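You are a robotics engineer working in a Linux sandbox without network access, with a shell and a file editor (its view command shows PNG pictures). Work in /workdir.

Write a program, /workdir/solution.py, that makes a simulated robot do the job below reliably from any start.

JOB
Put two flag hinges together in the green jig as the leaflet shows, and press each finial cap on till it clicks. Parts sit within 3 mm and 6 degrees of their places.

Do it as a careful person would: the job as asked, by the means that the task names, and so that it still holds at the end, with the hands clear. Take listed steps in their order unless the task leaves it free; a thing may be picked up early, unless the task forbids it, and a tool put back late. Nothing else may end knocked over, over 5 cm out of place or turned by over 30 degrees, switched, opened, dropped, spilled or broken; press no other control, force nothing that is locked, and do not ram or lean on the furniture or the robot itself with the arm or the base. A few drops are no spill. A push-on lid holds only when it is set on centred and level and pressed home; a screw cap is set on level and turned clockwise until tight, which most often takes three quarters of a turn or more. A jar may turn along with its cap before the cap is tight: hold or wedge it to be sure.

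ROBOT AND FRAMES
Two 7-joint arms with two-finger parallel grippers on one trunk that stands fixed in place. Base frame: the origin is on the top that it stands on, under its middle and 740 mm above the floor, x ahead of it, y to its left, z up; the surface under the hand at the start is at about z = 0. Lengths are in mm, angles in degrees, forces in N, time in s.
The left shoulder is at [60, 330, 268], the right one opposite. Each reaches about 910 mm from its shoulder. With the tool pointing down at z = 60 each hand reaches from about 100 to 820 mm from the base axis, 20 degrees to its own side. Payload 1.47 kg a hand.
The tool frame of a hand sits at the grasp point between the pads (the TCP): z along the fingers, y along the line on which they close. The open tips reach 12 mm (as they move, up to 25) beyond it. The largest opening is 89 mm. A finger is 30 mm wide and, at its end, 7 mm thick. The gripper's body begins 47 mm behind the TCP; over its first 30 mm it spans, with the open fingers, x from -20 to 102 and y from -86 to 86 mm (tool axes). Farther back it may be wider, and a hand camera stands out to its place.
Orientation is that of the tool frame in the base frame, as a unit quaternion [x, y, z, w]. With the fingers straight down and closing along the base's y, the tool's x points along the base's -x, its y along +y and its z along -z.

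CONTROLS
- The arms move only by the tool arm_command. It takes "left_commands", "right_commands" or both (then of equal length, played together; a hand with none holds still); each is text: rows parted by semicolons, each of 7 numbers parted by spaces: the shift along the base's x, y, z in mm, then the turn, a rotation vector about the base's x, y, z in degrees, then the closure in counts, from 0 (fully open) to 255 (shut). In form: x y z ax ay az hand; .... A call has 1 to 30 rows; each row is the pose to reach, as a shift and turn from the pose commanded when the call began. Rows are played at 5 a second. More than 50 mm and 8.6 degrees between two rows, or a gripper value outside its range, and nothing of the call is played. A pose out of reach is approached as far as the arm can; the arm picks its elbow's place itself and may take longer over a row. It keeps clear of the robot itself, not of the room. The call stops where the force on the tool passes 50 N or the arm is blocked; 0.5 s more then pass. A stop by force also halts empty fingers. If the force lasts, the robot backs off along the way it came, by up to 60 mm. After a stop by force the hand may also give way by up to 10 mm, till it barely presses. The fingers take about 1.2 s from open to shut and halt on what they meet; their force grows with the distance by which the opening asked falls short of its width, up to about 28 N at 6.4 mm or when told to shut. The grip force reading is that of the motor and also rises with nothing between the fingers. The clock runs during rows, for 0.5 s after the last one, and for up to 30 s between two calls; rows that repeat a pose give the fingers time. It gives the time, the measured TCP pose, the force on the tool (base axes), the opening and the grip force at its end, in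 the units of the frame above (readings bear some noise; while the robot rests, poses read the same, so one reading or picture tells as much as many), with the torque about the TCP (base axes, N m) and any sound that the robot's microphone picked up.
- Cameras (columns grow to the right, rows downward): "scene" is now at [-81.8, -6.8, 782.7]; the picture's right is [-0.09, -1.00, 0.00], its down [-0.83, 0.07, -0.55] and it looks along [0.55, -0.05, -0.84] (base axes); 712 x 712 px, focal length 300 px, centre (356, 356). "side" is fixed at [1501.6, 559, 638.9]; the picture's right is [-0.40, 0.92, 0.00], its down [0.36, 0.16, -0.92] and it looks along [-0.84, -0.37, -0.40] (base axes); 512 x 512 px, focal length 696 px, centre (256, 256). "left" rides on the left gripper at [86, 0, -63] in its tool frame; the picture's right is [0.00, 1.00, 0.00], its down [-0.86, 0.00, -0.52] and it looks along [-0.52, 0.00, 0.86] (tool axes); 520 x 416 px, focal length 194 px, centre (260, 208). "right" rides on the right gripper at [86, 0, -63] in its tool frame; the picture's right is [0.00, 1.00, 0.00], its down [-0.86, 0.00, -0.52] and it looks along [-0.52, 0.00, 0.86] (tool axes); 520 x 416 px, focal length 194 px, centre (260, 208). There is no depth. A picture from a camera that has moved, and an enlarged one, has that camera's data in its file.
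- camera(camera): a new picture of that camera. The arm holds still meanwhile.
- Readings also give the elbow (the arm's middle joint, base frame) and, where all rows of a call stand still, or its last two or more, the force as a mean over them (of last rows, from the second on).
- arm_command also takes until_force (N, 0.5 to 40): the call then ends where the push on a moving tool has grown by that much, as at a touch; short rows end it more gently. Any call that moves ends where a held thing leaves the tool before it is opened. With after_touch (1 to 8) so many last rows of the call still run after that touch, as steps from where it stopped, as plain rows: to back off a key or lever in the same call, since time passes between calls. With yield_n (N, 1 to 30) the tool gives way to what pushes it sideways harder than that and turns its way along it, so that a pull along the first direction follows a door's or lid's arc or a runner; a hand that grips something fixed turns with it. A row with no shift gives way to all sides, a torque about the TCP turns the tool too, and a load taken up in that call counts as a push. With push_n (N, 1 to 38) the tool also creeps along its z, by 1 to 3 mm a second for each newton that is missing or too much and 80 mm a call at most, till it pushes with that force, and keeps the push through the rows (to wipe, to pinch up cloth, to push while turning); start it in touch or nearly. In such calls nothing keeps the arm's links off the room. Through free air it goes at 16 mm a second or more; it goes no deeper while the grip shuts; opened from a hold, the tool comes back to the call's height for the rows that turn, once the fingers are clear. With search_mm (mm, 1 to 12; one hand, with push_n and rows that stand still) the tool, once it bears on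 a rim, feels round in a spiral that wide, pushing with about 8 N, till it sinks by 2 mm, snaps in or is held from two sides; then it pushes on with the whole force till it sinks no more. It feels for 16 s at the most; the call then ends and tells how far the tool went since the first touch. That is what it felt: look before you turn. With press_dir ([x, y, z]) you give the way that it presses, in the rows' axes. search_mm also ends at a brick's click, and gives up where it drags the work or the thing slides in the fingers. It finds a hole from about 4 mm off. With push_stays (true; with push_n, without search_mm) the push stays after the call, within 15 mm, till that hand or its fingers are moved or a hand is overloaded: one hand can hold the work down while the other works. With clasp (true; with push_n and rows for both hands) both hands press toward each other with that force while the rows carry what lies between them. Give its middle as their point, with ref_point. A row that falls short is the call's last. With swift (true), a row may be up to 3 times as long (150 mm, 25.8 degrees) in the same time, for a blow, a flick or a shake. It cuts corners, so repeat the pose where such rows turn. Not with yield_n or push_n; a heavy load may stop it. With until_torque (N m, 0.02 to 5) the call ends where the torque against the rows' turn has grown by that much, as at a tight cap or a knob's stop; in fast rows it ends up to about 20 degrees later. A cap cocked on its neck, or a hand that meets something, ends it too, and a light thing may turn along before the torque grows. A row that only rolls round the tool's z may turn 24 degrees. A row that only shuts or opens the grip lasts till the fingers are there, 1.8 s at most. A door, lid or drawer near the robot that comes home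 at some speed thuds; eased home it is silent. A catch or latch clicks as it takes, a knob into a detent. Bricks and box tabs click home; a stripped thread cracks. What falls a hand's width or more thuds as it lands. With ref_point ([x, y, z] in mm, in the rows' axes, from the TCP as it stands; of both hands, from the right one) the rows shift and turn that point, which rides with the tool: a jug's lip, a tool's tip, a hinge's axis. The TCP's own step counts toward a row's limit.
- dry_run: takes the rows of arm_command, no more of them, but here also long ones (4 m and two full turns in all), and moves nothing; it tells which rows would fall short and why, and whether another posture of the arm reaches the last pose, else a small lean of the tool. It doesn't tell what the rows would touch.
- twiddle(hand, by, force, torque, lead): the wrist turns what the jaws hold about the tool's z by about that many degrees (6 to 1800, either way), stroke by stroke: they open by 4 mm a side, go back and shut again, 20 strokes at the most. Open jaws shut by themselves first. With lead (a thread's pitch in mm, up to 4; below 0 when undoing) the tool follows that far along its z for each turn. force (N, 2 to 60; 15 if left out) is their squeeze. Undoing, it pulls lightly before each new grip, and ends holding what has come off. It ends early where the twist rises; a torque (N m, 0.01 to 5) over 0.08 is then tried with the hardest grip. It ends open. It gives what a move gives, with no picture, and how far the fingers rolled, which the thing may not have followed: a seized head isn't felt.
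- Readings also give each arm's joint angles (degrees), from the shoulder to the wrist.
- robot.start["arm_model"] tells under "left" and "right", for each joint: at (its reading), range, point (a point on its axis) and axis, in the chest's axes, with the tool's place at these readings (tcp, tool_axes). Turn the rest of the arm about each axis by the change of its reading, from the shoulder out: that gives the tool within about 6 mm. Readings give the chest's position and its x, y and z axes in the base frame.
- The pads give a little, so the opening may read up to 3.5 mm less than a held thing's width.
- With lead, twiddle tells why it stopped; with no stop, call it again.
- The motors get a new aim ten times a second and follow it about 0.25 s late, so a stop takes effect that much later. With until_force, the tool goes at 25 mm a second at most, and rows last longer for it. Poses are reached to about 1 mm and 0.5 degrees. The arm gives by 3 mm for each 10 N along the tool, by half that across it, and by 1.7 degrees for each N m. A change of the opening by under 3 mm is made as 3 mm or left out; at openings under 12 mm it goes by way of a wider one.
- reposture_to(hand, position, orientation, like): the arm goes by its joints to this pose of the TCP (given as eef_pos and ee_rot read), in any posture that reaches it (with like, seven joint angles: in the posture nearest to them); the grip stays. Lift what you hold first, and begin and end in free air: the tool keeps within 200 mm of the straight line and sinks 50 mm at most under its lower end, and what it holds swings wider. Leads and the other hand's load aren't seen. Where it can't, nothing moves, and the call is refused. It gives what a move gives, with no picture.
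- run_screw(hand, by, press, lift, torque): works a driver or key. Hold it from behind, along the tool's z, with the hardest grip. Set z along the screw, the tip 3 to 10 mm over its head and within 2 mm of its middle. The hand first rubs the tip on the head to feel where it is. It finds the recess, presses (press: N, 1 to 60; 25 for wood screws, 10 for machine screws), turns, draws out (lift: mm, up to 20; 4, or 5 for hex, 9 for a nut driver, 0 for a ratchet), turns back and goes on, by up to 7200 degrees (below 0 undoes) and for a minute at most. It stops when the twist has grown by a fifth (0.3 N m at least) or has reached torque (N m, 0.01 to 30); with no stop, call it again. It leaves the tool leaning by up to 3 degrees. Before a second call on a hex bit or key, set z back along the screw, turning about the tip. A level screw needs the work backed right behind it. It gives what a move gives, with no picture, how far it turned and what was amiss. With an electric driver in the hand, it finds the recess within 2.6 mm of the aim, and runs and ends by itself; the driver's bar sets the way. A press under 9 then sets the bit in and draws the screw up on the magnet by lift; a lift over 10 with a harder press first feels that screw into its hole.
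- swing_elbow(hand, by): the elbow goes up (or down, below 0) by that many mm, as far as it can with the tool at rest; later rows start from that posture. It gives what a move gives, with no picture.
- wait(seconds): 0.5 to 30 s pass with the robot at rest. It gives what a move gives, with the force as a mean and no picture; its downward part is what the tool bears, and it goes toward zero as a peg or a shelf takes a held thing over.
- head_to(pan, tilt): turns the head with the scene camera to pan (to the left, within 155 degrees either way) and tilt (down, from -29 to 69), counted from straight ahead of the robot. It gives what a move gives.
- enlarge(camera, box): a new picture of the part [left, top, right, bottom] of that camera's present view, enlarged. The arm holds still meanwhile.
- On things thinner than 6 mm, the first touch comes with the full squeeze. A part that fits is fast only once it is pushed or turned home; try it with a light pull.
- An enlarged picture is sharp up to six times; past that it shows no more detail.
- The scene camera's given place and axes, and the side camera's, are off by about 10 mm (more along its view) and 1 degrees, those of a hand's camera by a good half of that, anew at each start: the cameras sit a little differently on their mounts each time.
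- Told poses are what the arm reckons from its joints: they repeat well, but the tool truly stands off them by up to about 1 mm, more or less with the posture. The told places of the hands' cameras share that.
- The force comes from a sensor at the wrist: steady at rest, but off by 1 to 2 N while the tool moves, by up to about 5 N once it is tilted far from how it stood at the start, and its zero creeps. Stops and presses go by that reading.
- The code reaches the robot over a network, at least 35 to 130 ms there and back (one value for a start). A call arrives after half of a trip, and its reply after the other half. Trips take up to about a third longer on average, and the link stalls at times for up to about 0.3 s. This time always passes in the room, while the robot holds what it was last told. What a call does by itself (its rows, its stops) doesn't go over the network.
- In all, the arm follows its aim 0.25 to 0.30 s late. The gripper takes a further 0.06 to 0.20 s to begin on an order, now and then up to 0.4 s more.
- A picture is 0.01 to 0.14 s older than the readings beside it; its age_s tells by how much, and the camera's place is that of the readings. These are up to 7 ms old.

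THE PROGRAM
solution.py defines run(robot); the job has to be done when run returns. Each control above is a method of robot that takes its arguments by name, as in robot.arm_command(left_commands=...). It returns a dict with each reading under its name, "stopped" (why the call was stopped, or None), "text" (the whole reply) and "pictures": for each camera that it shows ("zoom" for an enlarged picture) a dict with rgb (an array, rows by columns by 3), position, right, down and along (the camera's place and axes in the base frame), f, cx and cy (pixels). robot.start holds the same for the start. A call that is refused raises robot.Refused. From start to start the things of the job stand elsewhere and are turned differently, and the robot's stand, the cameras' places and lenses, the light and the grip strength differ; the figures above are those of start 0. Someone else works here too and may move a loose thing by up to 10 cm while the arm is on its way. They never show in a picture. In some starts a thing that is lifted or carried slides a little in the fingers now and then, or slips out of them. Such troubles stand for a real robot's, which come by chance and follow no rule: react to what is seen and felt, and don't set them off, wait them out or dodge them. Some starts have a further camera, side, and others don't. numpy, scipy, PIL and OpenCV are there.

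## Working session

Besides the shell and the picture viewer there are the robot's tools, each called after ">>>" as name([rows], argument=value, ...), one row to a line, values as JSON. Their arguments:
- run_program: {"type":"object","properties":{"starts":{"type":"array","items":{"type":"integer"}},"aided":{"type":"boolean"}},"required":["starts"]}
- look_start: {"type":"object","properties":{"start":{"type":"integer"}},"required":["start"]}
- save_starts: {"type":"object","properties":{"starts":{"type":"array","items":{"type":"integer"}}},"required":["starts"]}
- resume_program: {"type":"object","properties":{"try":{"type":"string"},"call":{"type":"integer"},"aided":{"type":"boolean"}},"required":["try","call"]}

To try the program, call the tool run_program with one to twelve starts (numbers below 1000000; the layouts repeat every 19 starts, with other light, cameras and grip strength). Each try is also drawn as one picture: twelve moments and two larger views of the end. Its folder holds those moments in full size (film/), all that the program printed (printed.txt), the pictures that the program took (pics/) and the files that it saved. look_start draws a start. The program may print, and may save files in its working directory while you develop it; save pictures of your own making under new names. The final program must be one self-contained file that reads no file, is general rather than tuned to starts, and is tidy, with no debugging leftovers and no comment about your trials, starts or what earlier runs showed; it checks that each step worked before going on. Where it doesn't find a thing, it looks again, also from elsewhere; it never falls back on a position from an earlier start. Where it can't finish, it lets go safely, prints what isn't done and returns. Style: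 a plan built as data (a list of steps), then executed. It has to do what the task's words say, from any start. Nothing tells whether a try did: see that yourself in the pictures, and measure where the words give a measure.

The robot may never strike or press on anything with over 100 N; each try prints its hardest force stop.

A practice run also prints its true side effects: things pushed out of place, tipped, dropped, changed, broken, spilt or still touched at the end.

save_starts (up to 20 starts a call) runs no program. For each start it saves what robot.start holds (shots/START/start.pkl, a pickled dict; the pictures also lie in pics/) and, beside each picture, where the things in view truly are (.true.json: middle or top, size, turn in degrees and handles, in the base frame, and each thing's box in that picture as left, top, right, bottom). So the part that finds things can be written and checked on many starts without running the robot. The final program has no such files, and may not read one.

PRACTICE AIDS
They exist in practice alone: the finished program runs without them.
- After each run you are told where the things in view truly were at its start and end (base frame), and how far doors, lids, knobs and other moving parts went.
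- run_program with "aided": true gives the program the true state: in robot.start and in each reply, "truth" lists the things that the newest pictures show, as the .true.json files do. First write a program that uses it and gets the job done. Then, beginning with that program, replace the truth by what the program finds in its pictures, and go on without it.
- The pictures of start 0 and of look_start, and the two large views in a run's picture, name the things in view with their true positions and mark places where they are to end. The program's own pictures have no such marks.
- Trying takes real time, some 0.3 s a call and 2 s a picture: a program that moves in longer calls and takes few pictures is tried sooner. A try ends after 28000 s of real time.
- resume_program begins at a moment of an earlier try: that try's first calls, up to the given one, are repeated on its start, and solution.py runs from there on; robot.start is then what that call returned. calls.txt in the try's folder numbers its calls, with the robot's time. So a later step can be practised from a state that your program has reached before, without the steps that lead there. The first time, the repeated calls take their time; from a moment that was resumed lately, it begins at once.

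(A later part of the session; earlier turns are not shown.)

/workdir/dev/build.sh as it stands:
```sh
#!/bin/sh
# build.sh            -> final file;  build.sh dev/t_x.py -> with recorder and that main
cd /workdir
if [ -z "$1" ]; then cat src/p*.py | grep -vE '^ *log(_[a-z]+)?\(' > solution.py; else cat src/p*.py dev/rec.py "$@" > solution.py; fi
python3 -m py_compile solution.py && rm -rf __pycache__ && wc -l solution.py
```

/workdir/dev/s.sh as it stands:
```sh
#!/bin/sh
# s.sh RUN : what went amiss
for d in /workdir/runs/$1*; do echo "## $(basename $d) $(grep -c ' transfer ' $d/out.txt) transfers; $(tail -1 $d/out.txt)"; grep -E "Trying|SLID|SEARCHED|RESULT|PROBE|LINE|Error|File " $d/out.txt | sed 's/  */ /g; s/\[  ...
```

```bash
cd /workdir && cat src/p9_handling.py
```

```text
# ---------------------------------------------------------------- handling parts

TOUCH = 5.0             # N: the push at which a feeling move ends
FIRM = 40.0             # N: the hardest push on a cap
HOME = 3.5              # a part that is felt to land no higher than this over its goal is there

# Where to feel for a pin's tip, and for a socket: along the grip and across it.
TIP_PROBES = ((0, 3), (0, -3), (3, 0), (-3, 0), (0, 6), (0, -6))
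SOCKET_PROBES = ((0.9, 0), (-0.9, 0), (0, 1.4), (0, -1.4), (0, 2.8), (0, -2.8), (0, 4.2), (0, -4.2), (0, 0))


def has_entered(short, depth):
    """Whether a part that lands so far over its goal has found the way down to it."""
    return short < (max(depth - 5.5, HOME) if depth else ENTRY - 1)


def is_turned(planned, at):
    """Whether a pose is so far turned from the planned one that the wrist needs other room."""
    return np.linalg.norm(rotation_vector(planned, at)) > 3


def pivoted(load, pads, angle):
    return pose(pads) @ turn(Y, angle) @ pose(-pads) @ load.at


def held_part(view, load, pads, down):
    """How a part is seen to sit between the pads; it may have swung about them and slid down."""
    def merit(guess):
        along_sight = (guess.middle - load.middle) @ unit(load.middle - view.eye)
        return guess.score - 0.35 * np.tanh(guess.offset_from(load) / 12 + abs(along_sight) / 7)

    seen = max(fit_closely(view, load, ACROSS), fit_closely(view, load, IN_FINGERS), key=merit)
    if seen.score > 0.6 and seen.offset_from(load) < 1.8:
        return seen
    slips = [*grid((0, 4, 8), (0,), np.arange(-36, 37, 12)), *grid((4, 10, 15, 20), np.arange(-8, 9, 4), (0,))]
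    guesses = [load.placed(pose(slide * down * [1, 0, 1] + aside * np.cross(Y, down)) @ pivoted(load, pads, angle))
               for slide, aside, angle in slips if slide < 8 + load.kind.height / 3]
    return max(seen, *(fit_closely(view, guess, IN_FINGERS) for guess in guesses), key=merit)


def held_pin(view, pin, pads, felt):
    """The same for a pin. A shift across the pads looks like one along its axis, unless its reach has been felt."""
    way, freedom = (X, PIVOTING) if felt else (Z, DANGLING)
    guesses = [pin.placed(pivoted(pin, pads, angle) @ pose(slide * way))
               for slide, angle in grid(np.arange(-9, 7, 3), np.arange(-25, 26, 5))]
    return max((fit_closely(view, guess, freedom, axes=guess.at[:3, :3], pivot=pads) for guess in guesses),
               key=lambda seen: seen.score - np.interp(seen.offset_from(pin), (0, 4, 50), (0, 0.05, 0.15)))


class Hands:
    """Picks parts up, puts them down and presses on them."""

    def __init__(self, planner):
        self.planner, self.mover, self.bench = planner, planner.mover, planner.bench
        self.unseen = set()     # the parts that a hand on its way to them did not see

    def reach(self, arm, target, stance):
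        """Swings to a pose near a stance, in a posture like its own."""
        joints = self.mover.follow(arm, [target], stance.joints)
        if joints is None:
            raise Trouble("the pose is out of reach")
        self.mover.travel(arm, target, joints[0])

    def sight(self, arm, part):
        """Measures a part afresh from where the hand is; tells whether it is still there."""
        view = arm.view(part.middle, part.shape.radius + 12)
        steep = angle_between(view.eye - part.middle, Z) < 50 and not is_leaning(part)
        freedom = ACROSS if not steep else SLIDING if part.kind.round and abs(part.at[2, 2]) > 0.99 else ON_TOP
        seen = fit_closely(view, part, freedom, self.bench.besides(part))
        log("sight", seen.middle - part.middle, rotation_vector(part.at, seen.at), "%.2f" % seen.score)
        if seen.score < 0.35 or seen.offset_from(part) > 6:
            return False
        part.at = seen.at
        return True

    def approach(self, transfer):
        """Brings the open fingers round a part, with two looks at it on the way; gives the grip that they reach."""
        arm, part, grip = transfer.arm, transfer.part, transfer.grip
        tool = inverse(part.at) @ transfer.pick.at
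        for back, step in ((40, 20), (5, 5)):
            if not self.sight(arm, part) and part not in self.unseen:
                self.unseen.add(part)
                raise Trouble(f"the {part.kind.name} is not seen where it was")
            at = part.at @ tool
            if is_turned(transfer.pick.at, at) and self.mover.follow(arm, [at, backed(at, 40)], arm.joints) is None:
                raise Trouble(f"the arm has no room to take the {part.kind.name} as it lies")
            stopped = arm.line(backed(at, back), step, until_force=TOUCH)
            if stopped:
                break
        self.unseen.discard(part)
        if not stopped:
            arm.line(at, 1.5, until_force=TOUCH)
        log("at grip", six(inverse(at) @ arm.at))
        return grip if distance(arm.at, at) <= 3 else replace(grip, at=grip.at @ self.edge_past(transfer, at))

    def edge_past(self, transfer, at):
        """Feels past what the fingers have met short of a pose, on its roomier side; gives the shift that it took."""
        arm, grip, short = transfer.arm, transfer.grip, distance(transfer.arm.at, at)
        cloud, way = closing_cloud(grip.pinch.width, grip.opening), between(shift(z=-short - 2), shift(z=-2), 1.5)

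        def room(side):
            return self.mover.hand_room(arm, cloud, transfer.pick.at @ shift(3 * side) @ np.array(way), 5).mean()

        with self.bench.supposing(without=[transfer.part]):
            side = max((0, -1, 1), key=room) if short < 40 else 0
        for step in (shift(1.6 * side), shift(3.2 * side)) if side else ():
            before = backed(at @ step, distance(arm.at, at) + 5)
            arm.line(before, 4)
            arm.line(at @ step, 1.5, until_force=TOUCH)
            log("EDGED", six(step)[0], six(inverse(at @ step) @ arm.at))
            if distance(arm.at, at @ step) <= 3:
                return step
        raise Trouble(f"the fingers met something on their way to the {transfer.part.kind.name}")

    @staticmethod
    def skim(arm, grip):
        """Feels for the top under the open fingers, and takes the height at which they just graze it as they close."""
        planned = arm.aim
        growth = (finger_reach(grip.pinch.width) - finger_reach(grip.opening)) * -planned[2, 2]
        touched = arm.line(lifted(planned, -growth - 3.5), 0.8, until_force=3)
        log("skim", bool(touched), arm.at[2, 3] + growth - planned[2, 3], arm.reading("contact_force"))
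        arm.line(lifted(planned, arm.at[2, 3] + growth - 0.3 - planned[2, 3]) if touched else planned)

    def pick(self, transfer):
        arm, part = transfer.arm, transfer.part
        start = backed(transfer.pick.at, STAND_OFF)
        arm.set_gap(transfer.grip.opening)
        self.reach(arm, start, transfer.pick)
        try:
            grip = self.approach(transfer)
            if grip.skims:
                self.skim(arm, grip)
            arm.set_gap(0)
            if not arm.spans(grip.pinch.width):
                arm.set_gap(grip.opening)
                raise Trouble(f"the fingers did not close on the {part.kind.name}")
        except Trouble:
            arm.line(start, 15)
            raise
        arm.load, arm.grip = part.placed(inverse(grip.at)), grip
        depth = self.bench.depth_on_pin(part)
        free, away = way_out(arm.aim, depth)[0], way_out(transfer.pick.at, depth)[1]
        self.bench.things.remove(part)
        if arm.play(between(arm.aim, free, 6) + between(free, away, 20)):
            arm.line(away, 15)
        self.check_hold(arm)
        if grip is not transfer.grip and transfer.goal.depth:
            raise Trouble(f"the {part.kind.name} is not held as its seat needs it")

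    @staticmethod
    def check_hold(arm):
        if not arm.holds():
            raise Trouble(f"the {arm.load.kind.name} has slipped out of the fingers")

    def measure_load(self, arm, felt):
        """Sees how the part sits in the fingers; tells whether it has slid in them."""
        self.check_hold(arm)
        load, width = arm.load, arm.grip.pinch.width
        hand = [obstacle(gripper_shape(round(width))), *(obstacle(FINGER, at) for at in finger_frames(width))]
        view = arm.in_hand(arm.view(carry(arm.at, load.middle), 1.3 * load.shape.radius + 8), hand)
        pads = (finger_reach(width) - 7) * Z
        log_load(arm, load)
        seen = held_pin(view, load, pads, felt) if load.kind is PIN else held_part(view, load, pads, -arm.at[2, :3])
        log("SLID" if seen.offset_from(load) > 2.5 else "load", seen.middle - load.middle, rotation_vector(load.at, seen.at), "%.2f" % seen.score, "gap", arm.gap)
        if seen.score < 0.35:
            return False
        arm.load = seen
        return seen.offset_from(load) > 2.5 or is_turned(load.at, seen.at)

    def hover(self, arm, goal, stance, felt=False):
        """Brings the load before its goal; gives the stance that takes it there as it now sits in the fingers."""
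        end = stance.at @ arm.load.at
        self.reach(arm, way_in(stance.at, goal.depth)[0], stance)
        if self.measure_load(arm, felt):
            stance = self.planner.putting(arm, arm.load, replace(arm.grip, at=inverse(arm.load.at)), goal)
            if not stance:
                raise Trouble(f"the {arm.load.kind.name} has slid too far in the fingers")
            end = stance.at @ arm.load.at
            self.reach(arm, way_in(stance.at, goal.depth)[0], stance)
            self.measure_load(arm, felt)
        return stance, end

    def sound(self, arm, goal, stance):
        """Feels on the jig's top, beside the socket, how far a pin reaches down from the fingers."""
        start, beside = arm.aim, pose(21 * self.bench.jig.at[:3, 1] + goal.depth * Z)
        spot = beside @ self.tool_for(arm, goal.poses[0], stance.at)
        arm.line(lifted(spot, 25), 15)
        way = between(arm.aim, lifted(spot, 6), 5) + between(lifted(spot, 6), lifted(spot, -9), 1)
        if arm.play(way, until_force=TOUCH):
            log("SOUND" if abs(spot[2, 3] - arm.at[2, 3]) > 2.5 else "sound", arm.at[2, 3] - spot[2, 3])
            arm.load.at = arm.load.at @ shift(z=spot[2, 3] - arm.at[2, 3])
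        arm.play(between(arm.aim, lifted(spot, 25), 10) + between(lifted(spot, 25), start, 15))

    @staticmethod
    def tool_for(arm, end, planned):
        """The tool's pose that puts its load there; a round part keeps the planned heading of the hand."""
        load = arm.load
        if not load.kind.round or abs(load.at[1, 2]) > 0.7:
            return end @ inverse(load.at)
        held = frame(load.at[:3, 3], load.at[:3, 2], Y)
        return frame(end[:3, 3], end[:3, 2], planned[:3, 1]) @ inverse(held)

    @staticmethod
    def feel_down(arm, target, depth):
        """Feels down to a pose, slowly where the load enters and where it lands; tells how far over it that ended."""
        heights = [depth + ENTRY, depth + 3, max(depth - 4, 2.5), 2.5, -8]
        arm.play([at for top, end, step in zip(heights, heights[1:], (4, 1.2, 5, 1.0))
                  for at in between(lifted(target, top), lifted(target, end), step)], until_force=TOUCH)
        log("lowered %.1f of %.0f" % (arm.at[2, 3] - target[2, 3], depth))
        return arm.at[2, 3] - target[2, 3]

    @staticmethod
    def wriggle(arm, target):
        """Works a load that has landed early down to a pose; tells how far over it that ended."""
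        if arm.at[2, 3] - target[2, 3] > HOME and arm.holds():
            arm.play([arm.aim], push_n=10, search_mm=4, press_dir=[0, 0, -1])
            log("SEARCHED", arm.at[:3, 3] - target[:3, 3])
        return arm.at[2, 3] - target[2, 3]

    def lower(self, arm, target, depth):
        """Lowers the load to a pose, feeling round for the way where it lands early; tells how far over it it ends."""
        kind, level, entry = arm.load.kind, frame(0 * Z, Z, target[:3, 1]), lifted(target, depth + ENTRY)
        arm.line(entry, 5, until_force=TOUCH)
        self.check_hold(arm)
        if distance(arm.at, entry) > 4:
            raise Trouble(f"the {kind.name} is held up on its way")
        short = self.feel_down(arm, target, depth)
        if not depth:
            return short
        for probe in SOCKET_PROBES if kind is PIN else TIP_PROBES:
            if not has_entered(short, depth) and arm.holds():
                spot, free = pose(carry(level, (*probe, 0))) @ target, lifted(arm.aim, max(depth + ENTRY - short, 0))
                arm.play([*between(arm.aim, free, 4), lifted(spot, depth + ENTRY)])
                log("PROBE", probe)
                short = self.feel_down(arm, spot, depth)
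        return self.wriggle(arm, target) if kind is PIN or has_entered(short, depth) else short

    @staticmethod
    def let_go(arm, stance):
        arm.set_gap(arm.grip.opening)
        arm.load = None
        near = backed(arm.aim, 24)
        arm.play(between(arm.aim, near, 8) + between(near, backed(stance.at, STAND_OFF), 20))

    def put(self, arm, goal, stance, aim=None):
        """Takes the load to its goal and lets go of it; aim tells by sight how far off the goal is. Gives the part."""
        kind = arm.load.kind
        for last in (False, False, True):
            stance, end = self.hover(arm, goal, stance)
            if kind is PIN and goal.depth:
                self.sound(arm, goal, stance)
                stance, end = self.hover(arm, goal, stance, felt=True)
            end = goal.nearest(end)
            end = pose(aim()) @ end if aim else end
            target = self.tool_for(arm, end, stance.at)
            short = self.lower(arm, target, goal.depth)
            wedged = kind is LEAF and goal.depth and short > HOME and not last
            if has_entered(short, goal.depth) and not wedged or not arm.holds():
                self.let_go(arm, stance)
                return Thing(kind, lifted(end, short * (short > HOME) * bool(goal.depth)))
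            arm.line(way_in(target, goal.depth)[1], 6)
            arm.line(way_in(stance.at, goal.depth)[0], 15)
        raise Trouble(f"the {kind.name} does not come to rest where it should")

    def put_by(self, arm, goal, stance):
        """Puts the load down on the table."""
        part = settled(self.put(arm, goal, stance))
        self.bench.things.append(part)
        return part

    def landings(self, arm, rests, spots, spins):
        """The goals in these attitudes and on these spots to which the hand can take its load, with its stances."""
        for rest, height, spot in itertools.product(rests, (0, 4, 10), spots):
            goal, grip = Goal(pose(spot + height * Z) @ spins @ rest, 0), replace(arm.grip, at=inverse(arm.load.at))
            if angle_between((rest @ grip.at)[:3, 2], -Z) < MOST_TILT:
                stance = self.planner.putting(arm, arm.load, grip, goal)
                if stance:
                    yield goal, stance

    def set_down(self, arm):
        """Puts the load down on a free spot, as it would rest or as it is held; or else right under the hand."""
        held = arm.load.placed(arm.at @ arm.load.at)
        as_held = over_origin(held.kind, held.at)
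        rests = [at for rest in held.kind.rests for at in either_way_up(held.kind, rest)]
        aside = self.landings(arm, [*rests, as_held], self.planner.free_spots(held), SPINS)
        aside = ((goal, stance) for goal, stance in aside if not self.planner.is_cornered(arm, stance))
        under = self.landings(arm, [as_held], [held.middle * [1, 1, 0]], SPINS[:1])
        for goal, stance in itertools.chain(itertools.islice(aside, 2), under):
            with suppress(Trouble):
                return self.put_by(arm, goal, stance)
            self.check_hold(arm)
        raise Trouble(f"there is no room to put the {held.kind.name} down")

    @staticmethod
    def bear_down(arm):
        """Pushes harder step by step till a click is heard, and holds the fingertips on their spot as the arm gives."""
        tip, clicks, first = finger_reach(0) * Z, arm.rig.clicks, arm.aim
        spot, idle = carry(arm.at, tip), arm.reading("contact_force")[2]
        for _ in range(26):
            drift, give = carry(arm.at, tip) - spot, carry(arm.aim, tip) - carry(arm.at, tip)
            deeper = np.clip((FIRM + idle - arm.reading("contact_force")[2]) / 3, 0, 2)
            sideways = (deeper * give / max(-give[2], 5) - 0.8 * drift) * [1, 1, 0]
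            log("bear", drift, arm.reading("contact_force"), arm.rig.clicks)
            if arm.rig.clicks > clicks or np.linalg.norm(drift[:2]) > 4 or arm.bear_on(sideways - deeper * Z):
                break
        arm.line(first, 6)

    def press(self, cap):
        """Presses on a cap with the shut fingertips; tells whether they felt it."""
        arm, stance = self.planner.pressing(cap)
        self.planner.failures.append(stance.at)
        start, entry = way_in(stance.at, 0)
        arm.set_gap(0)
        self.reach(arm, start, stance)
        arm.line(entry, 15)
        felt = arm.line(lifted(stance.at, -6), 1.2, until_force=3)
        log("touch", arm.at[:3, 3] - stance.at[:3, 3], "tilt %.0f" % angle_between(stance.at[:3, 2], -Z))
        if felt:
            self.bear_down(arm)
        arm.play(between(arm.aim, entry, 6) + between(entry, start, 15))
        return bool(felt)
```

>>> run_program(starts=[111,112,114,115,116,37], aided=true)

```text
start 111: the program ran to its end; ended at 992 s after 455 calls; force stops 0; side effects: none; picture: runs/041_start111/film.png
truly, at the start (base frame, mm): headed hinge pin middle [160.0, 204.0, 60.0], turned -130.0 degrees; flag leaf middle [491.0, 630.0, 27.0], turned -35.0 degrees; flag leaf middle [651.0, 501.0, 6.0], turned 43.0 degrees; red thrust ring middle [172.0, -5.0, 4.0], turned 37.0 degrees; brass washer middle [95.0, 125.0, 28.0], turned -130.0 degrees; headed hinge pin middle [128.0, 166.0, 60.0], turned -130.0 degrees; flag leaf middle [478.0, 462.0, 32.0], turned -152.0 degrees; flag leaf middle [467.0, 571.0, 20.0], turned -127.0 degrees; red thrust ring middle [91.0, 231.0, 4.0], turned 101.0 degrees; brass washer middle [65.0, 88.0, 28.0], turned -130.0 degrees; black finial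 cap middle [256.0, 31.0, 9.0], turned -22.0 degrees; black finial cap middle [287.0, 71.0, 9.0], turned 29.0 degrees; flag hinge pair leaflet middle [526.0, 65.0, 133.0], turned -142.0 degrees; wooden leaf board middle [538.0, 532.0, 13.0], turned -125.0 degrees
truly, at the end (base frame, mm): headed hinge pin middle [384.0, 348.0, 64.0], turned -134.0 degrees; flag leaf middle [271.0, 235.0, 38.0], turned -135.0 degrees; flag leaf middle [305.0, 269.0, 86.0], turned 45.0 degrees; red thrust ring middle [384.0, 348.0, 62.0], turned 82.0 degrees; headed hinge pin middle [288.0, 252.0, 64.0], turned -133.0 degrees; flag leaf middle [401.0, 365.0, 38.0], turned 45.0 degrees; flag leaf middle [368.0, 331.0, 86.0], turned -135.0 degrees; red thrust ring middle [288.0, 252.0, 62.0], turned 98.0 degrees; brass washer middle [288.0, 252.0, 108.0], turned -147.0 degrees; black finial cap middle [384.0, 348.0, 125.0], turned -86.0 degrees; black finial cap middle [288.0, 252.0, 125.0], turned -78.0 degrees

start 112: the program ran to its end; ended at 914 s after 458 calls; force stops 0; side effects: none; picture: runs/041_start112/film.png
truly, at the start (base frame, mm): headed hinge pin middle [609.0, 359.0, 60.0], turned 36.0 degrees; flag leaf middle [114.0, 72.0, 20.0], turned 145.0 degrees; flag leaf middle [92.0, -58.0, 20.0], turned 45.0 degrees; red thrust ring middle [788.0, 347.0, 4.0], turned -65.0 degrees; brass washer middle [691.0, 419.0, 28.0], turned 36.0 degrees; headed hinge pin middle [649.0, 388.0, 60.0], turned 36.0 degrees; flag leaf middle [256.0, -140.0, 20.0], turned 22.0 degrees; flag leaf middle [213.0, 108.0, 6.0], turned -129.0 degrees; red thrust ring middle [517.0, 337.0, 4.0], turned -99.0 degrees; brass washer middle [730.0, 447.0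, 28.0], turned 36.0 degrees; black finial cap middle [638.0, 264.0, 9.0], turned 23.0 degrees; black finial cap middle [493.0, 482.0, 9.0], turned 83.0 degrees; flag hinge pair leaflet middle [331.0, 472.0, 133.0], turned 52.0 degrees; wooden leaf board middle [251.0, 14.0, 13.0], turned 48.0 degrees; wooden pin board middle [646.0, 429.0, 17.0], turned 36.0 degrees
truly, at the end (base frame, mm): headed hinge pin middle [490.0, 243.0, 64.0], turned 11.0 degrees; flag leaf middle [474.0, 226.0, 86.0], turned -134.0 degrees; flag leaf middle [377.0, 130.0, 38.0], turned -134.0 degrees; red thrust ring middle [394.0, 147.0, 62.0], turned -45.0 degrees; brass washer middle [490.0, 243.0, 108.0], turned -84.0 degrees; headed hinge pin middle [394.0, 147.0, 64.0], turned -13.0 degrees; flag leaf middle [507.0, 260.0, 38.0], turned 45.0 degrees; flag leaf middle [411.0, 163.0, 86.0], turned 45.0 degrees; red thrust ring middle [490.0, 243.0, 62.0], turned -118.0 degrees; brass washer middle [394.0, 147.0, 108.0], turned 3.0 degrees; black finial cap middle [490.0, 243.0, 125.0], turned -145.0 degrees; black finial cap middle [394.0, 147.0, 125.0], turned -138.0 degrees; flag hinge pair leaflet middle [331.0, 472.0, 133.0], turned 52.0 degrees

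start 114: the program ran to its end; ended at 696 s after 366 calls; force stops 0; side effects: none; picture: runs/041_start114/film.png
truly, at the start (base frame, mm): headed hinge pin middle [283.0, 168.0, 60.0], turned -165.0 degrees; flag leaf middle [656.0, 60.0, 27.0], turned -14.0 degrees; flag leaf middle [769.0, -13.0, 32.0], turned -130.0 degrees; red thrust ring middle [512.0, -117.0, 11.0], turned 130.0 degrees; brass washer middle [185.0, 143.0, 28.0], turned -165.0 degrees; headed hinge pin middle [235.0, 156.0, 60.0], turned -165.0 degrees; flag leaf middle [682.0, -26.0, 32.0], turned 124.0 degrees; flag leaf middle [524.0, -72.0, 20.0], turned 121.0 degrees; red thrust ring middle [387.0, -71.0, 4.0], turned 33.0 degrees; brass washer middle [138.0, 130.0, 28.0], turned -165.0 degrees; black finial cap middle [257.0, -93.0, 9.0], turned -39.0 degrees; black finial cap middle [377.0, 122.0, 9.0], turned 154.0 degrees; flag hinge pair leaflet middle [587.0, -265.0, 133.0], turned -169.0 degrees; wooden pin board middle [222.0, 116.0, 17.0], turned -165.0 degrees
truly, at the end (base frame, mm): headed hinge pin middle [432.0, 25.0, 64.0], turned 167.0 degrees; flag leaf middle [592.0, 25.0, 38.0], turned 0.0 degrees; flag leaf middle [545.0, 25.0, 86.0], turned 180.0 degrees; red thrust ring middle [569.0, 25.0, 62.0], turned -155.0 degrees; brass washer middle [432.0, 26.0, 108.0], turned -165.0 degrees; headed hinge pin middle [568.0, 26.0, 64.0], turned 152.0 degrees; flag leaf middle [455.0, 25.0, 86.0], turned -1.0 degrees; flag leaf middle [408.0, 25.0, 38.0], turned -180.0 degrees; red thrust ring middle [431.0, 26.0, 62.0], turned 84.0 degrees; brass washer middle [568.0, 26.0, 108.0], turned 151.0 degrees; black finial cap middle [568.0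, 26.0, 125.0], turned -105.0 degrees; black finial cap middle [432.0, 25.0, 125.0], turned 114.0 degrees

start 115: the program ran to its end; ended at 875 s after 427 calls; force stops 0; side effects: none; picture: runs/041_start115/film.png
truly, at the start (base frame, mm): headed hinge pin middle [612.0, 298.0, 60.0], turned 6.0 degrees; flag leaf middle [167.0, 87.0, 29.0], turned -43.0 degrees; flag leaf middle [251.0, -76.0, 26.0], turned -69.0 degrees; red thrust ring middle [632.0, 519.0, 4.0], turned -152.0 degrees; brass washer middle [713.0, 309.0, 28.0], turned 6.0 degrees; headed hinge pin middle [662.0, 303.0, 60.0], turned 6.0 degrees; flag leaf middle [190.0, -128.0, 20.0], turned 162.0 degrees; flag leaf middle [125.0, -70.0, 20.0], turned 176.0 degrees; red thrust ring middle [457.0, 306.0, 4.0], turned -4.0 degrees; brass washer middle [761.0, 314.0, 28.0], turned 6.0 degrees; black finial cap middle [690.0, 346.0, 25.0], turned 159.0 degrees; black finial cap middle [585.0, 192.0, 9.0], turned 97.0 degrees; flag hinge pair leaflet middle [349.0, 420.0, 133.0], turned 46.0 degrees; wooden leaf board middle [233.0, 30.0, 13.0], turned 29.0 degrees; wooden pin board middle [680.0, 340.0, 17.0], turned 6.0 degrees
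truly, at the end (base frame, mm): headed hinge pin middle [490.0, 243.0, 64.0], turned 17.0 degrees; flag leaf middle [507.0, 260.0, 38.0], turned 45.0 degrees; flag leaf middle [378.0, 130.0, 38.0], turned -136.0 degrees; red thrust ring middle [395.0, 146.0, 62.0], turned -177.0 degrees; brass washer middle [490.0, 243.0, 108.0], turned -15.0 degrees; headed hinge pin middle [394.0, 146.0, 64.0], turned -31.0 degrees; flag leaf middle [411.0, 163.0, 86.0], turned 46.0 degrees; flag leaf middle [474.0, 226.0, 86.0], turned -134.0 degrees; red thrust ring middle [490.0, 243.0, 62.0], turned -79.0 degrees; brass washer middle [395.0, 146.0, 108.0], turned -105.0 degrees; black finial cap middle [490.0, 243.0, 125.0], turned -68.0 degrees; black finial cap middle [395.0, 146.0, 125.0], turned -123.0 degrees; flag hinge pair leaflet middle [349.0, 420.0, 133.0], turned 46.0 degrees

start 116: the program ran to its end; ended at 891 s after 431 calls; force stops 0; side effects: none; picture: runs/041_start116/film.png
truly, at the start (base frame, mm): headed hinge pin middle [227.0, 65.0, 60.0], turned -117.0 degrees; flag leaf middle [219.0, 719.0, 20.0], turned -141.0 degrees; flag leaf middle [380.0, 582.0, 20.0], turned 36.0 degrees; red thrust ring middle [395.0, 388.0, 4.0], turned -49.0 degrees; brass washer middle [181.0, -26.0, 28.0], turned -117.0 degrees; headed hinge pin middle [204.0, 20.0, 60.0], turned -117.0 degrees; flag leaf middle [146.0, 266.0, 20.0], turned -128.0 degrees; flag leaf middle [214.0, 341.0, 20.0], turned -90.0 degrees; red thrust ring middle [333.0, 375.0, 4.0], turned -73.0 degrees; brass washer middle [159.0, -69.0, 28.0], turned -117.0 degrees; black finial cap middle [178.0, 211.0, 9.0], turned 37.0 degrees; black finial cap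 middle [167.0, 146.0, 9.0], turned 159.0 degrees; flag hinge pair leaflet middle [552.0, 229.0, 133.0], turned -90.0 degrees; wooden pin board middle [225.0, -15.0, 17.0], turned -117.0 degrees; wooden leaf board middle [275.0, 580.0, 13.0], turned -90.0 degrees
truly, at the end (base frame, mm): headed hinge pin middle [275.0, 367.0, 64.0], turned -77.0 degrees; flag leaf middle [276.0, 209.0, 38.0], turned -90.0 degrees; flag leaf middle [275.0, 391.0, 38.0], turned 90.0 degrees; red thrust ring middle [275.0, 368.0, 62.0], turned -25.0 degrees; brass washer middle [275.0, 367.0, 108.0], turned -177.0 degrees; headed hinge pin middle [275.0, 232.0, 64.0], turned -135.0 degrees; flag leaf middle [275.0, 256.0, 86.0], turned 90.0 degrees; flag leaf middle [276.0, 344.0, 86.0], turned -90.0 degrees; red thrust ring middle [276.0, 232.0, 62.0], turned -173.0 degrees; brass washer middle [275.0, 232.0, 108.0], turned 137.0 degrees; black finial cap middle [275.0, 232.0, 125.0], turned -1.0 degrees; black finial cap middle [275.0, 367.0, 125.0], turned -60.0 degrees

start 37: the program ran to its end; ended at 1271 s after 551 calls; force stops 0; side effects: none; picture: runs/041_start37/film.png
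truly, at the start (base frame, mm): headed hinge pin middle [239.0, 42.0, 60.0], turned -91.0 degrees; flag leaf middle [183.0, 325.0, 20.0], turned 87.0 degrees; flag leaf middle [128.0, 588.0, 20.0], turned 99.0 degrees; red thrust ring middle [323.0, 293.0, 4.0], turned 119.0 degrees; brass washer middle [238.0, -60.0, 28.0], turned -91.0 degrees; headed hinge pin middle [239.0, -8.0, 60.0], turned -91.0 degrees; flag leaf middle [278.0, 662.0, 20.0], turned -19.0 degrees; flag leaf middle [306.0, 421.0, 32.0], turned 92.0 degrees; red thrust ring middle [268.0, -70.0, 20.0], turned 42.0 degrees; brass washer middle [237.0, -108.0, 28.0], turned -91.0 degrees; black finial cap middle [323.0, 214.0, 9.0], turned 162.0 degrees; black finial cap middle [103.0, 93.0, 9.0], turned 90.0 degrees; flag hinge pair leaflet middle [507.0, 201.0, 133.0], turned -96.0 degrees; wooden pin board middle [273.0, -30.0, 17.0], turned -91.0 degrees; wooden leaf board middle [272.0, 515.0, 13.0], turned -103.0 degrees
truly, at the end (base frame, mm): headed hinge pin middle [225.0, 318.0, 64.0], turned -122.0 degrees; flag leaf middle [225.0, 158.0, 38.0], turned -90.0 degrees; flag leaf middle [225.0, 205.0, 86.0], turned 89.0 degrees; red thrust ring middle [225.0, 182.0, 62.0], turned 179.0 degrees; brass washer middle [225.0, 318.0, 108.0], turned 92.0 degrees; headed hinge pin middle [225.0, 182.0, 64.0], turned -111.0 degrees; flag leaf middle [225.0, 295.0, 86.0], turned -90.0 degrees; flag leaf middle [225.0, 342.0, 38.0], turned 90.0 degrees; red thrust ring middle [225.0, 318.0, 62.0], turned -92.0 degrees; brass washer middle [224.0, 181.0, 108.0], turned -75.0 degrees; black finial cap middle [225.0, 182.0, 125.0], turned 27.0 degrees; black finial cap middle [225.0, 318.0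, 125.0], turned 51.0 degrees
```

```bash
cd /workdir && sh dev/s.sh 041 20
```

```text
## 041_start111 14 transfers; wall 1291 cpu 276
 237 SEARCHED [-3.3 1.1 0.7]
 275 SEARCHED [1.7 1.5 4.8]
 283 SEARCHED [-2. 1.1 3.9]
 291 SEARCHED [-2.4 -1. 4.1]
put the cap of hinge 1: the cap has slipped out of the fingers.
RESULT ok 992.0 clicks 2
358 left the tool;431 heard: snap;442 heard: snap;
## 041_start112 17 transfers; wall 1216 cpu 278
put the cap of hinge 2: the cap is not seen where it was.
put the cap of hinge 2: the fingers did not close on the cap.
RESULT ok 914.3 clicks 2
430 heard: snap;444 heard: snap;
## 041_start114 12 transfers; wall 980 cpu 175
 106 SLID [1.7 -0. -0.2] [0.1 -0.9 0. ] 0.74 gap 9.9
RESULT ok 695.5 clicks 2
336 heard: snap;354 heard: snap;
## 041_start115 14 transfers; wall 1173 cpu 246
 132 PROBE (0.9, 0)
 134 PROBE (-0.9, 0)
 136 PROBE (0, 1.4)
 138 PROBE (0, -1.4)
 140 PROBE (0, 2.8)
 142 PROBE (0, -2.8)
 144 PROBE (0, 4.2)
 146 PROBE (0, -4.2)
 148 PROBE (0, 0)
 150 SEARCHED [0.4 -1.3 7.4]
 154 SLID [-4.2 -0.2 -0.8] [0.3 -10.4 0. ] 0.81 gap 9.9
put the cap of hinge 2: the cap is not seen where it was.
RESULT ok 875.3 clicks 2
402 heard: snap;415 heard: snap;
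## 041_start116 14 transfers; wall 1188 cpu 276
RESULT ok 891.2 clicks 2
394 heard: snap;415 heard: snap;
## 041_start37 18 transfers; wall 1781 cpu 589
 34 LINE instead False
 35 LINE instead it fell short
 108 SLID [0.9 -0.3 2.5] [-0.4 -0.1 0.1] 0.75 gap 9.9
 119 PROBE (0.9, 0)
 143 PROBE (0.9, 0)
 217 LINE instead it fell short
 226 SLID [3.5 0. 3.5] [-0. -6.4 0. ] 0.77 gap 21.1
put the thrust ring of hinge 1: the right arm stopped on its way: it fell short.
put the thrust ring of hinge 2: the right arm stopped on its way: stopped (right hand): the held thing left the tool; the commanded pose is now the me
put the cap of hinge 2: the cap has slipped out of the fingers.
RESULT ok 1271.3 clicks 2
266 left the tool;465 left the tool;519 heard: snap;531 heard: snap;
```

```bash
cd /workdir && sh dev/build.sh && python3 dev/lint.py; cmp solution.py dev/final_v3.py && echo same; wc -l solution.py; grep -nE "truth|pickle|open\(|log\(|log_" solution.py | head
```

```text
2772 solution.py
UNUSED def __str__
same
2772 solution.py
601:            shades = cv2.GaussianBlur(np.log(self.rgb + 8.0) @ tint, (0, 0), 0.9)
764:        shades = cv2.GaussianBlur(np.log(view.rgb.mean(-1) + 8), (0, 0), 2.5)
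906:    inside, outside = (np.log(view.rgb[(mask > 0) & view.free] + 8.0) for mask in (covered, around))
1564:    def is_open(self, arm, joints):
2152:        return joints is None or not self.mover.is_open(arm, joints[0])
```

>>> run_program(starts=[117,118,119,120,121,122])

```text
start 117: the program ran to its end; ended at 1142 s after 514 calls; force stops 0; side effects: none; picture: runs/042_start117/film.png
truly, at the start (base frame, mm): headed hinge pin middle [177.0, 170.0, 60.0], turned -140.0 degrees; flag leaf middle [651.0, 549.0, 20.0], turned 124.0 degrees; flag leaf middle [566.0, 410.0, 20.0], turned 47.0 degrees; red thrust ring middle [8.0, 152.0, 4.0], turned -172.0 degrees; brass washer middle [99.0, 104.0, 28.0], turned -140.0 degrees; headed hinge pin middle [139.0, 138.0, 60.0], turned -140.0 degrees; flag leaf middle [355.0, 414.0, 20.0], turned 151.0 degrees; flag leaf middle [374.0, 223.0, 20.0], turned 173.0 degrees; red thrust ring middle [90.0, -61.0, 4.0], turned -157.0 degrees; brass washer middle [63.0, 73.0, 28.0], turned -140.0 degrees; black finial cap middle [219.0, 180.0, 16.0], turned -119.0 degrees; black finial cap middle [240.0, 303.0, 9.0], turned -108.0 degrees; wooden leaf board middle [534.0, 498.0, 13.0], turned -135.0 degrees; flag hinge pair leaflet middle [595.0, 170.0, 133.0], turned -142.0 degrees; wooden pin board middle [145.0, 97.0, 17.0], turned -140.0 degrees
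truly, at the end (base frame, mm): headed hinge pin middle [384.0, 349.0, 64.0], turned -154.0 degrees; flag leaf middle [305.0, 270.0, 86.0], turned 45.0 degrees; flag leaf middle [271.0, 236.0, 38.0], turned -135.0 degrees; red thrust ring middle [385.0, 349.0, 62.0], turned 120.0 degrees; headed hinge pin middle [288.0, 253.0, 64.0], turned -148.0 degrees; flag leaf middle [401.0, 366.0, 38.0], turned 45.0 degrees; flag leaf middle [368.0, 332.0, 86.0], turned -135.0 degrees; red thrust ring middle [288.0, 253.0, 62.0], turned -122.0 degrees; brass washer middle [288.0, 253.0, 108.0], turned -164.0 degrees; black finial cap middle [384.0, 349.0, 125.0], turned -140.0 degrees; black finial cap middle [288.0, 253.0, 125.0], turned -22.0 degrees
Trying to make room for the hinges: the cap has slipped out of the fingers.
Trying to put the cap of hinge 2 in its place: the cap is not seen where it was.
Both hinges are together and capped.

start 118: the program ran to its end; ended at 4164 s after 1535 calls; force stops 0; side effects: wj hinge upper1 on the floor; picture: runs/042_start118/film.png
truly, at the start (base frame, mm): headed hinge pin middle [259.0, -505.0, 60.0], turned -87.0 degrees; flag leaf middle [97.0, -10.0, 32.0], turned 36.0 degrees; flag leaf middle [227.0, 31.0, 20.0], turned -89.0 degrees; red thrust ring middle [374.0, -207.0, 4.0], turned 171.0 degrees; brass washer middle [264.0, -607.0, 28.0], turned -87.0 degrees; headed hinge pin middle [261.0, -555.0, 60.0], turned -87.0 degrees; flag leaf middle [342.0, -155.0, 20.0], turned -167.0 degrees; flag leaf middle [255.0, -78.0, 12.0], turned 180.0 degrees; red thrust ring middle [339.0, -353.0, 4.0], turned -154.0 degrees; brass washer middle [267.0, -654.0, 28.0], turned -87.0 degrees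; black finial cap middle [168.0, -664.0, 9.0], turned -11.0 degrees; black finial cap middle [265.0, -353.0, 26.0], turned 78.0 degrees; wooden leaf board middle [161.0, -54.0, 13.0], turned -75.0 degrees; wooden pin board middle [298.0, -575.0, 17.0], turned -87.0 degrees
truly, at the end (base frame, mm): headed hinge pin middle [276.0, -232.0, 64.0], turned -14.0 degrees; flag leaf middle [275.0, -392.0, 38.0], turned -90.0 degrees; flag leaf middle [276.0, -256.0, 86.0], turned -90.0 degrees; red thrust ring middle [276.0, -232.0, 62.0], turned -50.0 degrees; brass washer middle [264.0, -607.0, 28.0], turned -87.0 degrees; headed hinge pin middle [275.0, -368.0, 64.0], turned -86.0 degrees; flag leaf middle [276.0, -208.0, 38.0], turned 90.0 degrees; flag leaf middle [657.0, 543.0, -734.0], turned 7.0 degrees; red thrust ring middle [275.0, -369.0, 62.0], turned -164.0 degrees; brass washer middle [267.0, -654.0, 28.0], turned -87.0 degrees; black finial cap middle [168.0, -664.0, 9.0], turned -11.0 degrees; black finial cap middle [415.0, 32.0, 9.0], turned 92.0 degrees
Trying to make room for the hinges: the cap has slipped out of the fingers.
Trying to put the thrust ring of hinge 1 in its place: the fingers did not close on the thrust ring.
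Trying to put the upper leaf of hinge 2 in its place: the leaf has slipped out of the fingers.
Trying to put the upper leaf of hinge 2 in its place: the leaf has slipped out of the fingers.
Trying to put the upper leaf of hinge 2 in its place: no leaf is found.
Not done: put the upper leaf of hinge 2 in its place.
Not done: put the washer of hinge 1 in its place.
Not done: put the washer of hinge 2 in its place.
Not done: put the cap of hinge 1 in its place.
Not done: put the cap of hinge 2 in its place.
Not done: press the cap of hinge 1 on till it clicks.
Not done: press the cap of hinge 2 on till it clicks.
Not done: see that hinge 1 is whole.
Not done: see that hinge 2 is whole.

start 119: the program ran to its end; ended at 1279 s after 591 calls; force stops 0; side effects: none; picture: runs/042_start119/film.png
truly, at the start (base frame, mm): headed hinge pin middle [472.0, -490.0, 60.0], turned -52.0 degrees; flag leaf middle [-55.0, -105.0, 20.0], turned -73.0 degrees; flag leaf middle [334.0, -175.0, 6.0], turned -20.0 degrees; red thrust ring middle [269.0, -322.0, 4.0], turned 17.0 degrees; brass washer middle [535.0, -571.0, 28.0], turned -52.0 degrees; headed hinge pin middle [503.0, -530.0, 60.0], turned -52.0 degrees; flag leaf middle [100.0, 5.0, 27.0], turned -105.0 degrees; flag leaf middle [62.0, -134.0, 32.0], turned -9.0 degrees; red thrust ring middle [427.0, -574.0, 4.0], turned 39.0 degrees; brass washer middle [565.0, -608.0, 28.0], turned -52.0 degrees; black finial cap middle [489.0, -299.0, 9.0], turned -7.0 degrees; black finial cap middle [484.0, -426.0, 9.0], turned 102.0 degrees; flag hinge pair leaflet middle [459.0, -63.0, 133.0], turned -48.0 degrees; wooden pin board middle [544.0, -525.0, 17.0], turned -52.0 degrees; wooden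 leaf board middle [103.0, -132.0, 13.0], turned -46.0 degrees
truly, at the end (base frame, mm): headed hinge pin middle [288.0, -253.0, 64.0], turned -40.0 degrees; flag leaf middle [305.0, -270.0, 86.0], turned -45.0 degrees; flag leaf middle [368.0, -333.0, 86.0], turned 135.0 degrees; red thrust ring middle [288.0, -253.0, 62.0], turned 4.0 degrees; brass washer middle [288.0, -253.0, 108.0], turned 52.0 degrees; headed hinge pin middle [384.0, -349.0, 64.0], turned -55.0 degrees; flag leaf middle [401.0, -366.0, 38.0], turned -45.0 degrees; flag leaf middle [272.0, -236.0, 38.0], turned 135.0 degrees; red thrust ring middle [385.0, -349.0, 62.0], turned 47.0 degrees; brass washer middle [384.0, -349.0, 108.0], turned 39.0 degrees; black finial cap middle [384.0, -349.0, 125.0], turned 69.0 degrees; black finial cap middle [288.0, -253.0, 125.0], turned 75.0 degrees
Both hinges are together and capped.

start 120: the program ran to its end; ended at 1195 s after 529 calls; force stops 0; side effects: none; picture: runs/042_start120/film.png
truly, at the start (base frame, mm): headed hinge pin middle [512.0, -413.0, 60.0], turned -36.0 degrees; flag leaf middle [98.0, -123.0, 32.0], turned 68.0 degrees; flag leaf middle [111.0, -10.0, 27.0], turned -96.0 degrees; red thrust ring middle [383.0, -321.0, 21.0], turned -117.0 degrees; brass washer middle [594.0, -473.0, 28.0], turned -36.0 degrees; headed hinge pin middle [552.0, -442.0, 60.0], turned -36.0 degrees; flag leaf middle [198.0, 75.0, 20.0], turned -15.0 degrees; flag leaf middle [156.0, -262.0, 6.0], turned 6.0 degrees; red thrust ring middle [404.0, -420.0, 4.0], turned 51.0 degrees; brass washer middle [633.0, -501.0, 28.0], turned -36.0 degrees; black finial cap middle [381.0, -183.0, 9.0], turned 78.0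 degrees; black finial cap middle [440.0, -349.0, 9.0], turned -66.0 degrees; flag hinge pair leaflet middle [600.0, -92.0, 133.0], turned -36.0 degrees; wooden pin board middle [591.0, -427.0, 17.0], turned -36.0 degrees
truly, at the end (base frame, mm): headed hinge pin middle [288.0, -182.0, 64.0], turned -3.0 degrees; flag leaf middle [271.0, -165.0, 38.0], turned 135.0 degrees; flag leaf middle [304.0, -198.0, 86.0], turned -45.0 degrees; red thrust ring middle [384.0, -278.0, 62.0], turned -67.0 degrees; brass washer middle [288.0, -181.0, 108.0], turned 100.0 degrees; headed hinge pin middle [384.0, -278.0, 64.0], turned -25.0 degrees; flag leaf middle [401.0, -294.0, 38.0], turned -45.0 degrees; flag leaf middle [368.0, -261.0, 86.0], turned 135.0 degrees; red thrust ring middle [288.0, -182.0, 62.0], turned 110.0 degrees; brass washer middle [384.0, -277.0, 108.0], turned 69.0 degrees; black finial cap middle [288.0, -182.0, 125.0], turned -175.0 degrees; black finial cap middle [384.0, -278.0, 125.0], turned -14.0 degrees
Trying to put the cap of hinge 1 in its place: the cap is not seen where it was.
Both hinges are together and capped.

start 121: the program ran to its end; ended at 1145 s after 529 calls; force stops 0; side effects: none; picture: runs/042_start121/film.png
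truly, at the start (base frame, mm): headed hinge pin middle [445.0, -516.0, 60.0], turned -72.0 degrees; flag leaf middle [92.0, -190.0, 20.0], turned 139.0 degrees; flag leaf middle [16.0, -146.0, 20.0], turned 177.0 degrees; red thrust ring middle [686.0, -543.0, 4.0], turned 114.0 degrees; brass washer middle [476.0, -613.0, 28.0], turned -72.0 degrees; headed hinge pin middle [460.0, -563.0, 60.0], turned -72.0 degrees; flag leaf middle [285.0, -157.0, 20.0], turned -132.0 degrees; flag leaf middle [187.0, -234.0, 20.0], turned 179.0 degrees; red thrust ring middle [378.0, -350.0, 21.0], turned -89.0 degrees; brass washer middle [491.0, -659.0, 28.0], turned -72.0 degrees; black finial cap middle [503.0, -441.0, 9.0], turned 80.0 degrees; black finial cap middle [397.0, -449.0, 9.0], turned -91.0 degrees; flag hinge pair leaflet middle [560.0, -245.0, 133.0], turned -42.0 degrees; wooden leaf board middle [138.0, -103.0, 13.0], turned -45.0 degrees; wooden pin board middle [500.0, -574.0, 17.0], turned -72.0 degrees
truly, at the end (base frame, mm): headed hinge pin middle [288.0, -253.0, 64.0], turned -111.0 degrees; flag leaf middle [272.0, -236.0, 38.0], turned 135.0 degrees; flag leaf middle [401.0, -366.0, 38.0], turned -44.0 degrees; red thrust ring middle [384.0, -350.0, 62.0], turned 75.0 degrees; brass washer middle [288.0, -253.0, 108.0], turned -30.0 degrees; headed hinge pin middle [384.0, -349.0, 64.0], turned -48.0 degrees; flag leaf middle [368.0, -332.0, 86.0], turned 134.0 degrees; flag leaf middle [305.0, -269.0, 86.0], turned -45.0 degrees; red thrust ring middle [288.0, -253.0, 62.0], turned 141.0 degrees; brass washer middle [384.0, -349.0, 108.0], turned -30.0 degrees; black finial cap middle [288.0, -253.0, 125.0], turned -12.0 degrees; black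 finial cap middle [384.0, -349.0, 125.0], turned -99.0 degrees
Trying to put the lower leaf of hinge 1 in its place: the left arm stopped on its way: stopped (left hand): the held thing left the tool; the commanded pose is now the measured one.
Trying to put the cap of hinge 2 in its place: the cap is not seen where it was.
Trying to put the cap of hinge 2 in its place: the cap has slipped out of the fingers.
Both hinges are together and capped.

start 122: the program ran to its end; ended at 726 s after 402 calls; force stops 0; side effects: none; picture: runs/042_start122/film.png
truly, at the start (base frame, mm): headed hinge pin middle [269.0, 48.0, 60.0], turned 179.0 degrees; flag leaf middle [565.0, 102.0, 20.0], turned 73.0 degrees; flag leaf middle [658.0, 135.0, 6.0], turned -133.0 degrees; red thrust ring middle [549.0, -101.0, 4.0], turned -173.0 degrees; brass washer middle [167.0, 50.0, 28.0], turned 179.0 degrees; headed hinge pin middle [219.0, 49.0, 60.0], turned 179.0 degrees; flag leaf middle [828.0, -90.0, 20.0], turned -52.0 degrees; flag leaf middle [616.0, -62.0, 20.0], turned 173.0 degrees; red thrust ring middle [183.0, 138.0, 4.0], turned -2.0 degrees; brass washer middle [119.0, 51.0, 28.0], turned 179.0 degrees; black finial cap middle [335.0, -89.0, 9.0], turned -2.0 degrees; black finial cap middle [171.0, -28.0, 25.0], turned -158.0 degrees; flag hinge pair leaflet middle [623.0, -249.0, 133.0], turned -178.0 degrees; wooden pin board middle [196.0, 14.0, 17.0], turned 179.0 degrees
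truly, at the end (base frame, mm): headed hinge pin middle [433.0, 25.0, 64.0], turned -141.0 degrees; flag leaf middle [409.0, 25.0, 38.0], turned -180.0 degrees; flag leaf middle [545.0, 25.0, 86.0], turned -180.0 degrees; red thrust ring middle [433.0, 24.0, 62.0], turned -123.0 degrees; brass washer middle [433.0, 25.0, 108.0], turned -105.0 degrees; headed hinge pin middle [569.0, 25.0, 64.0], turned -141.0 degrees; flag leaf middle [456.0, 25.0, 86.0], turned 0.0 degrees; flag leaf middle [592.0, 25.0, 38.0], turned 1.0 degrees; red thrust ring middle [569.0, 25.0, 62.0], turned -105.0 degrees; brass washer middle [569.0, 25.0, 108.0], turned 179.0 degrees; black finial cap middle [433.0, 25.0, 125.0], turned 175.0 degrees; black finial cap middle [569.0, 25.0, 125.0], turned -169.0 degrees
Trying to put the cap of hinge 2 in its place: the cap is not seen where it was.
Both hinges are together and capped.
```

```bash
cd /workdir && ls runs/042_start118 && ls runs/042_start118/pics | wc -l && head -5 runs/042_start118/calls.txt | cut -c1-300 && grep -n -iE "thud|left the tool" runs/042_start118/calls.txt | cut -c1-300 | head
```

```text
calls.txt
film
film.png
pics
printed.txt
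solution.py
1264
1 1.5 s reposture_to
2 3.1 s reposture_to
3 4.8 s wait
4 4.9 s camera
5 6.8 s arm_command
```

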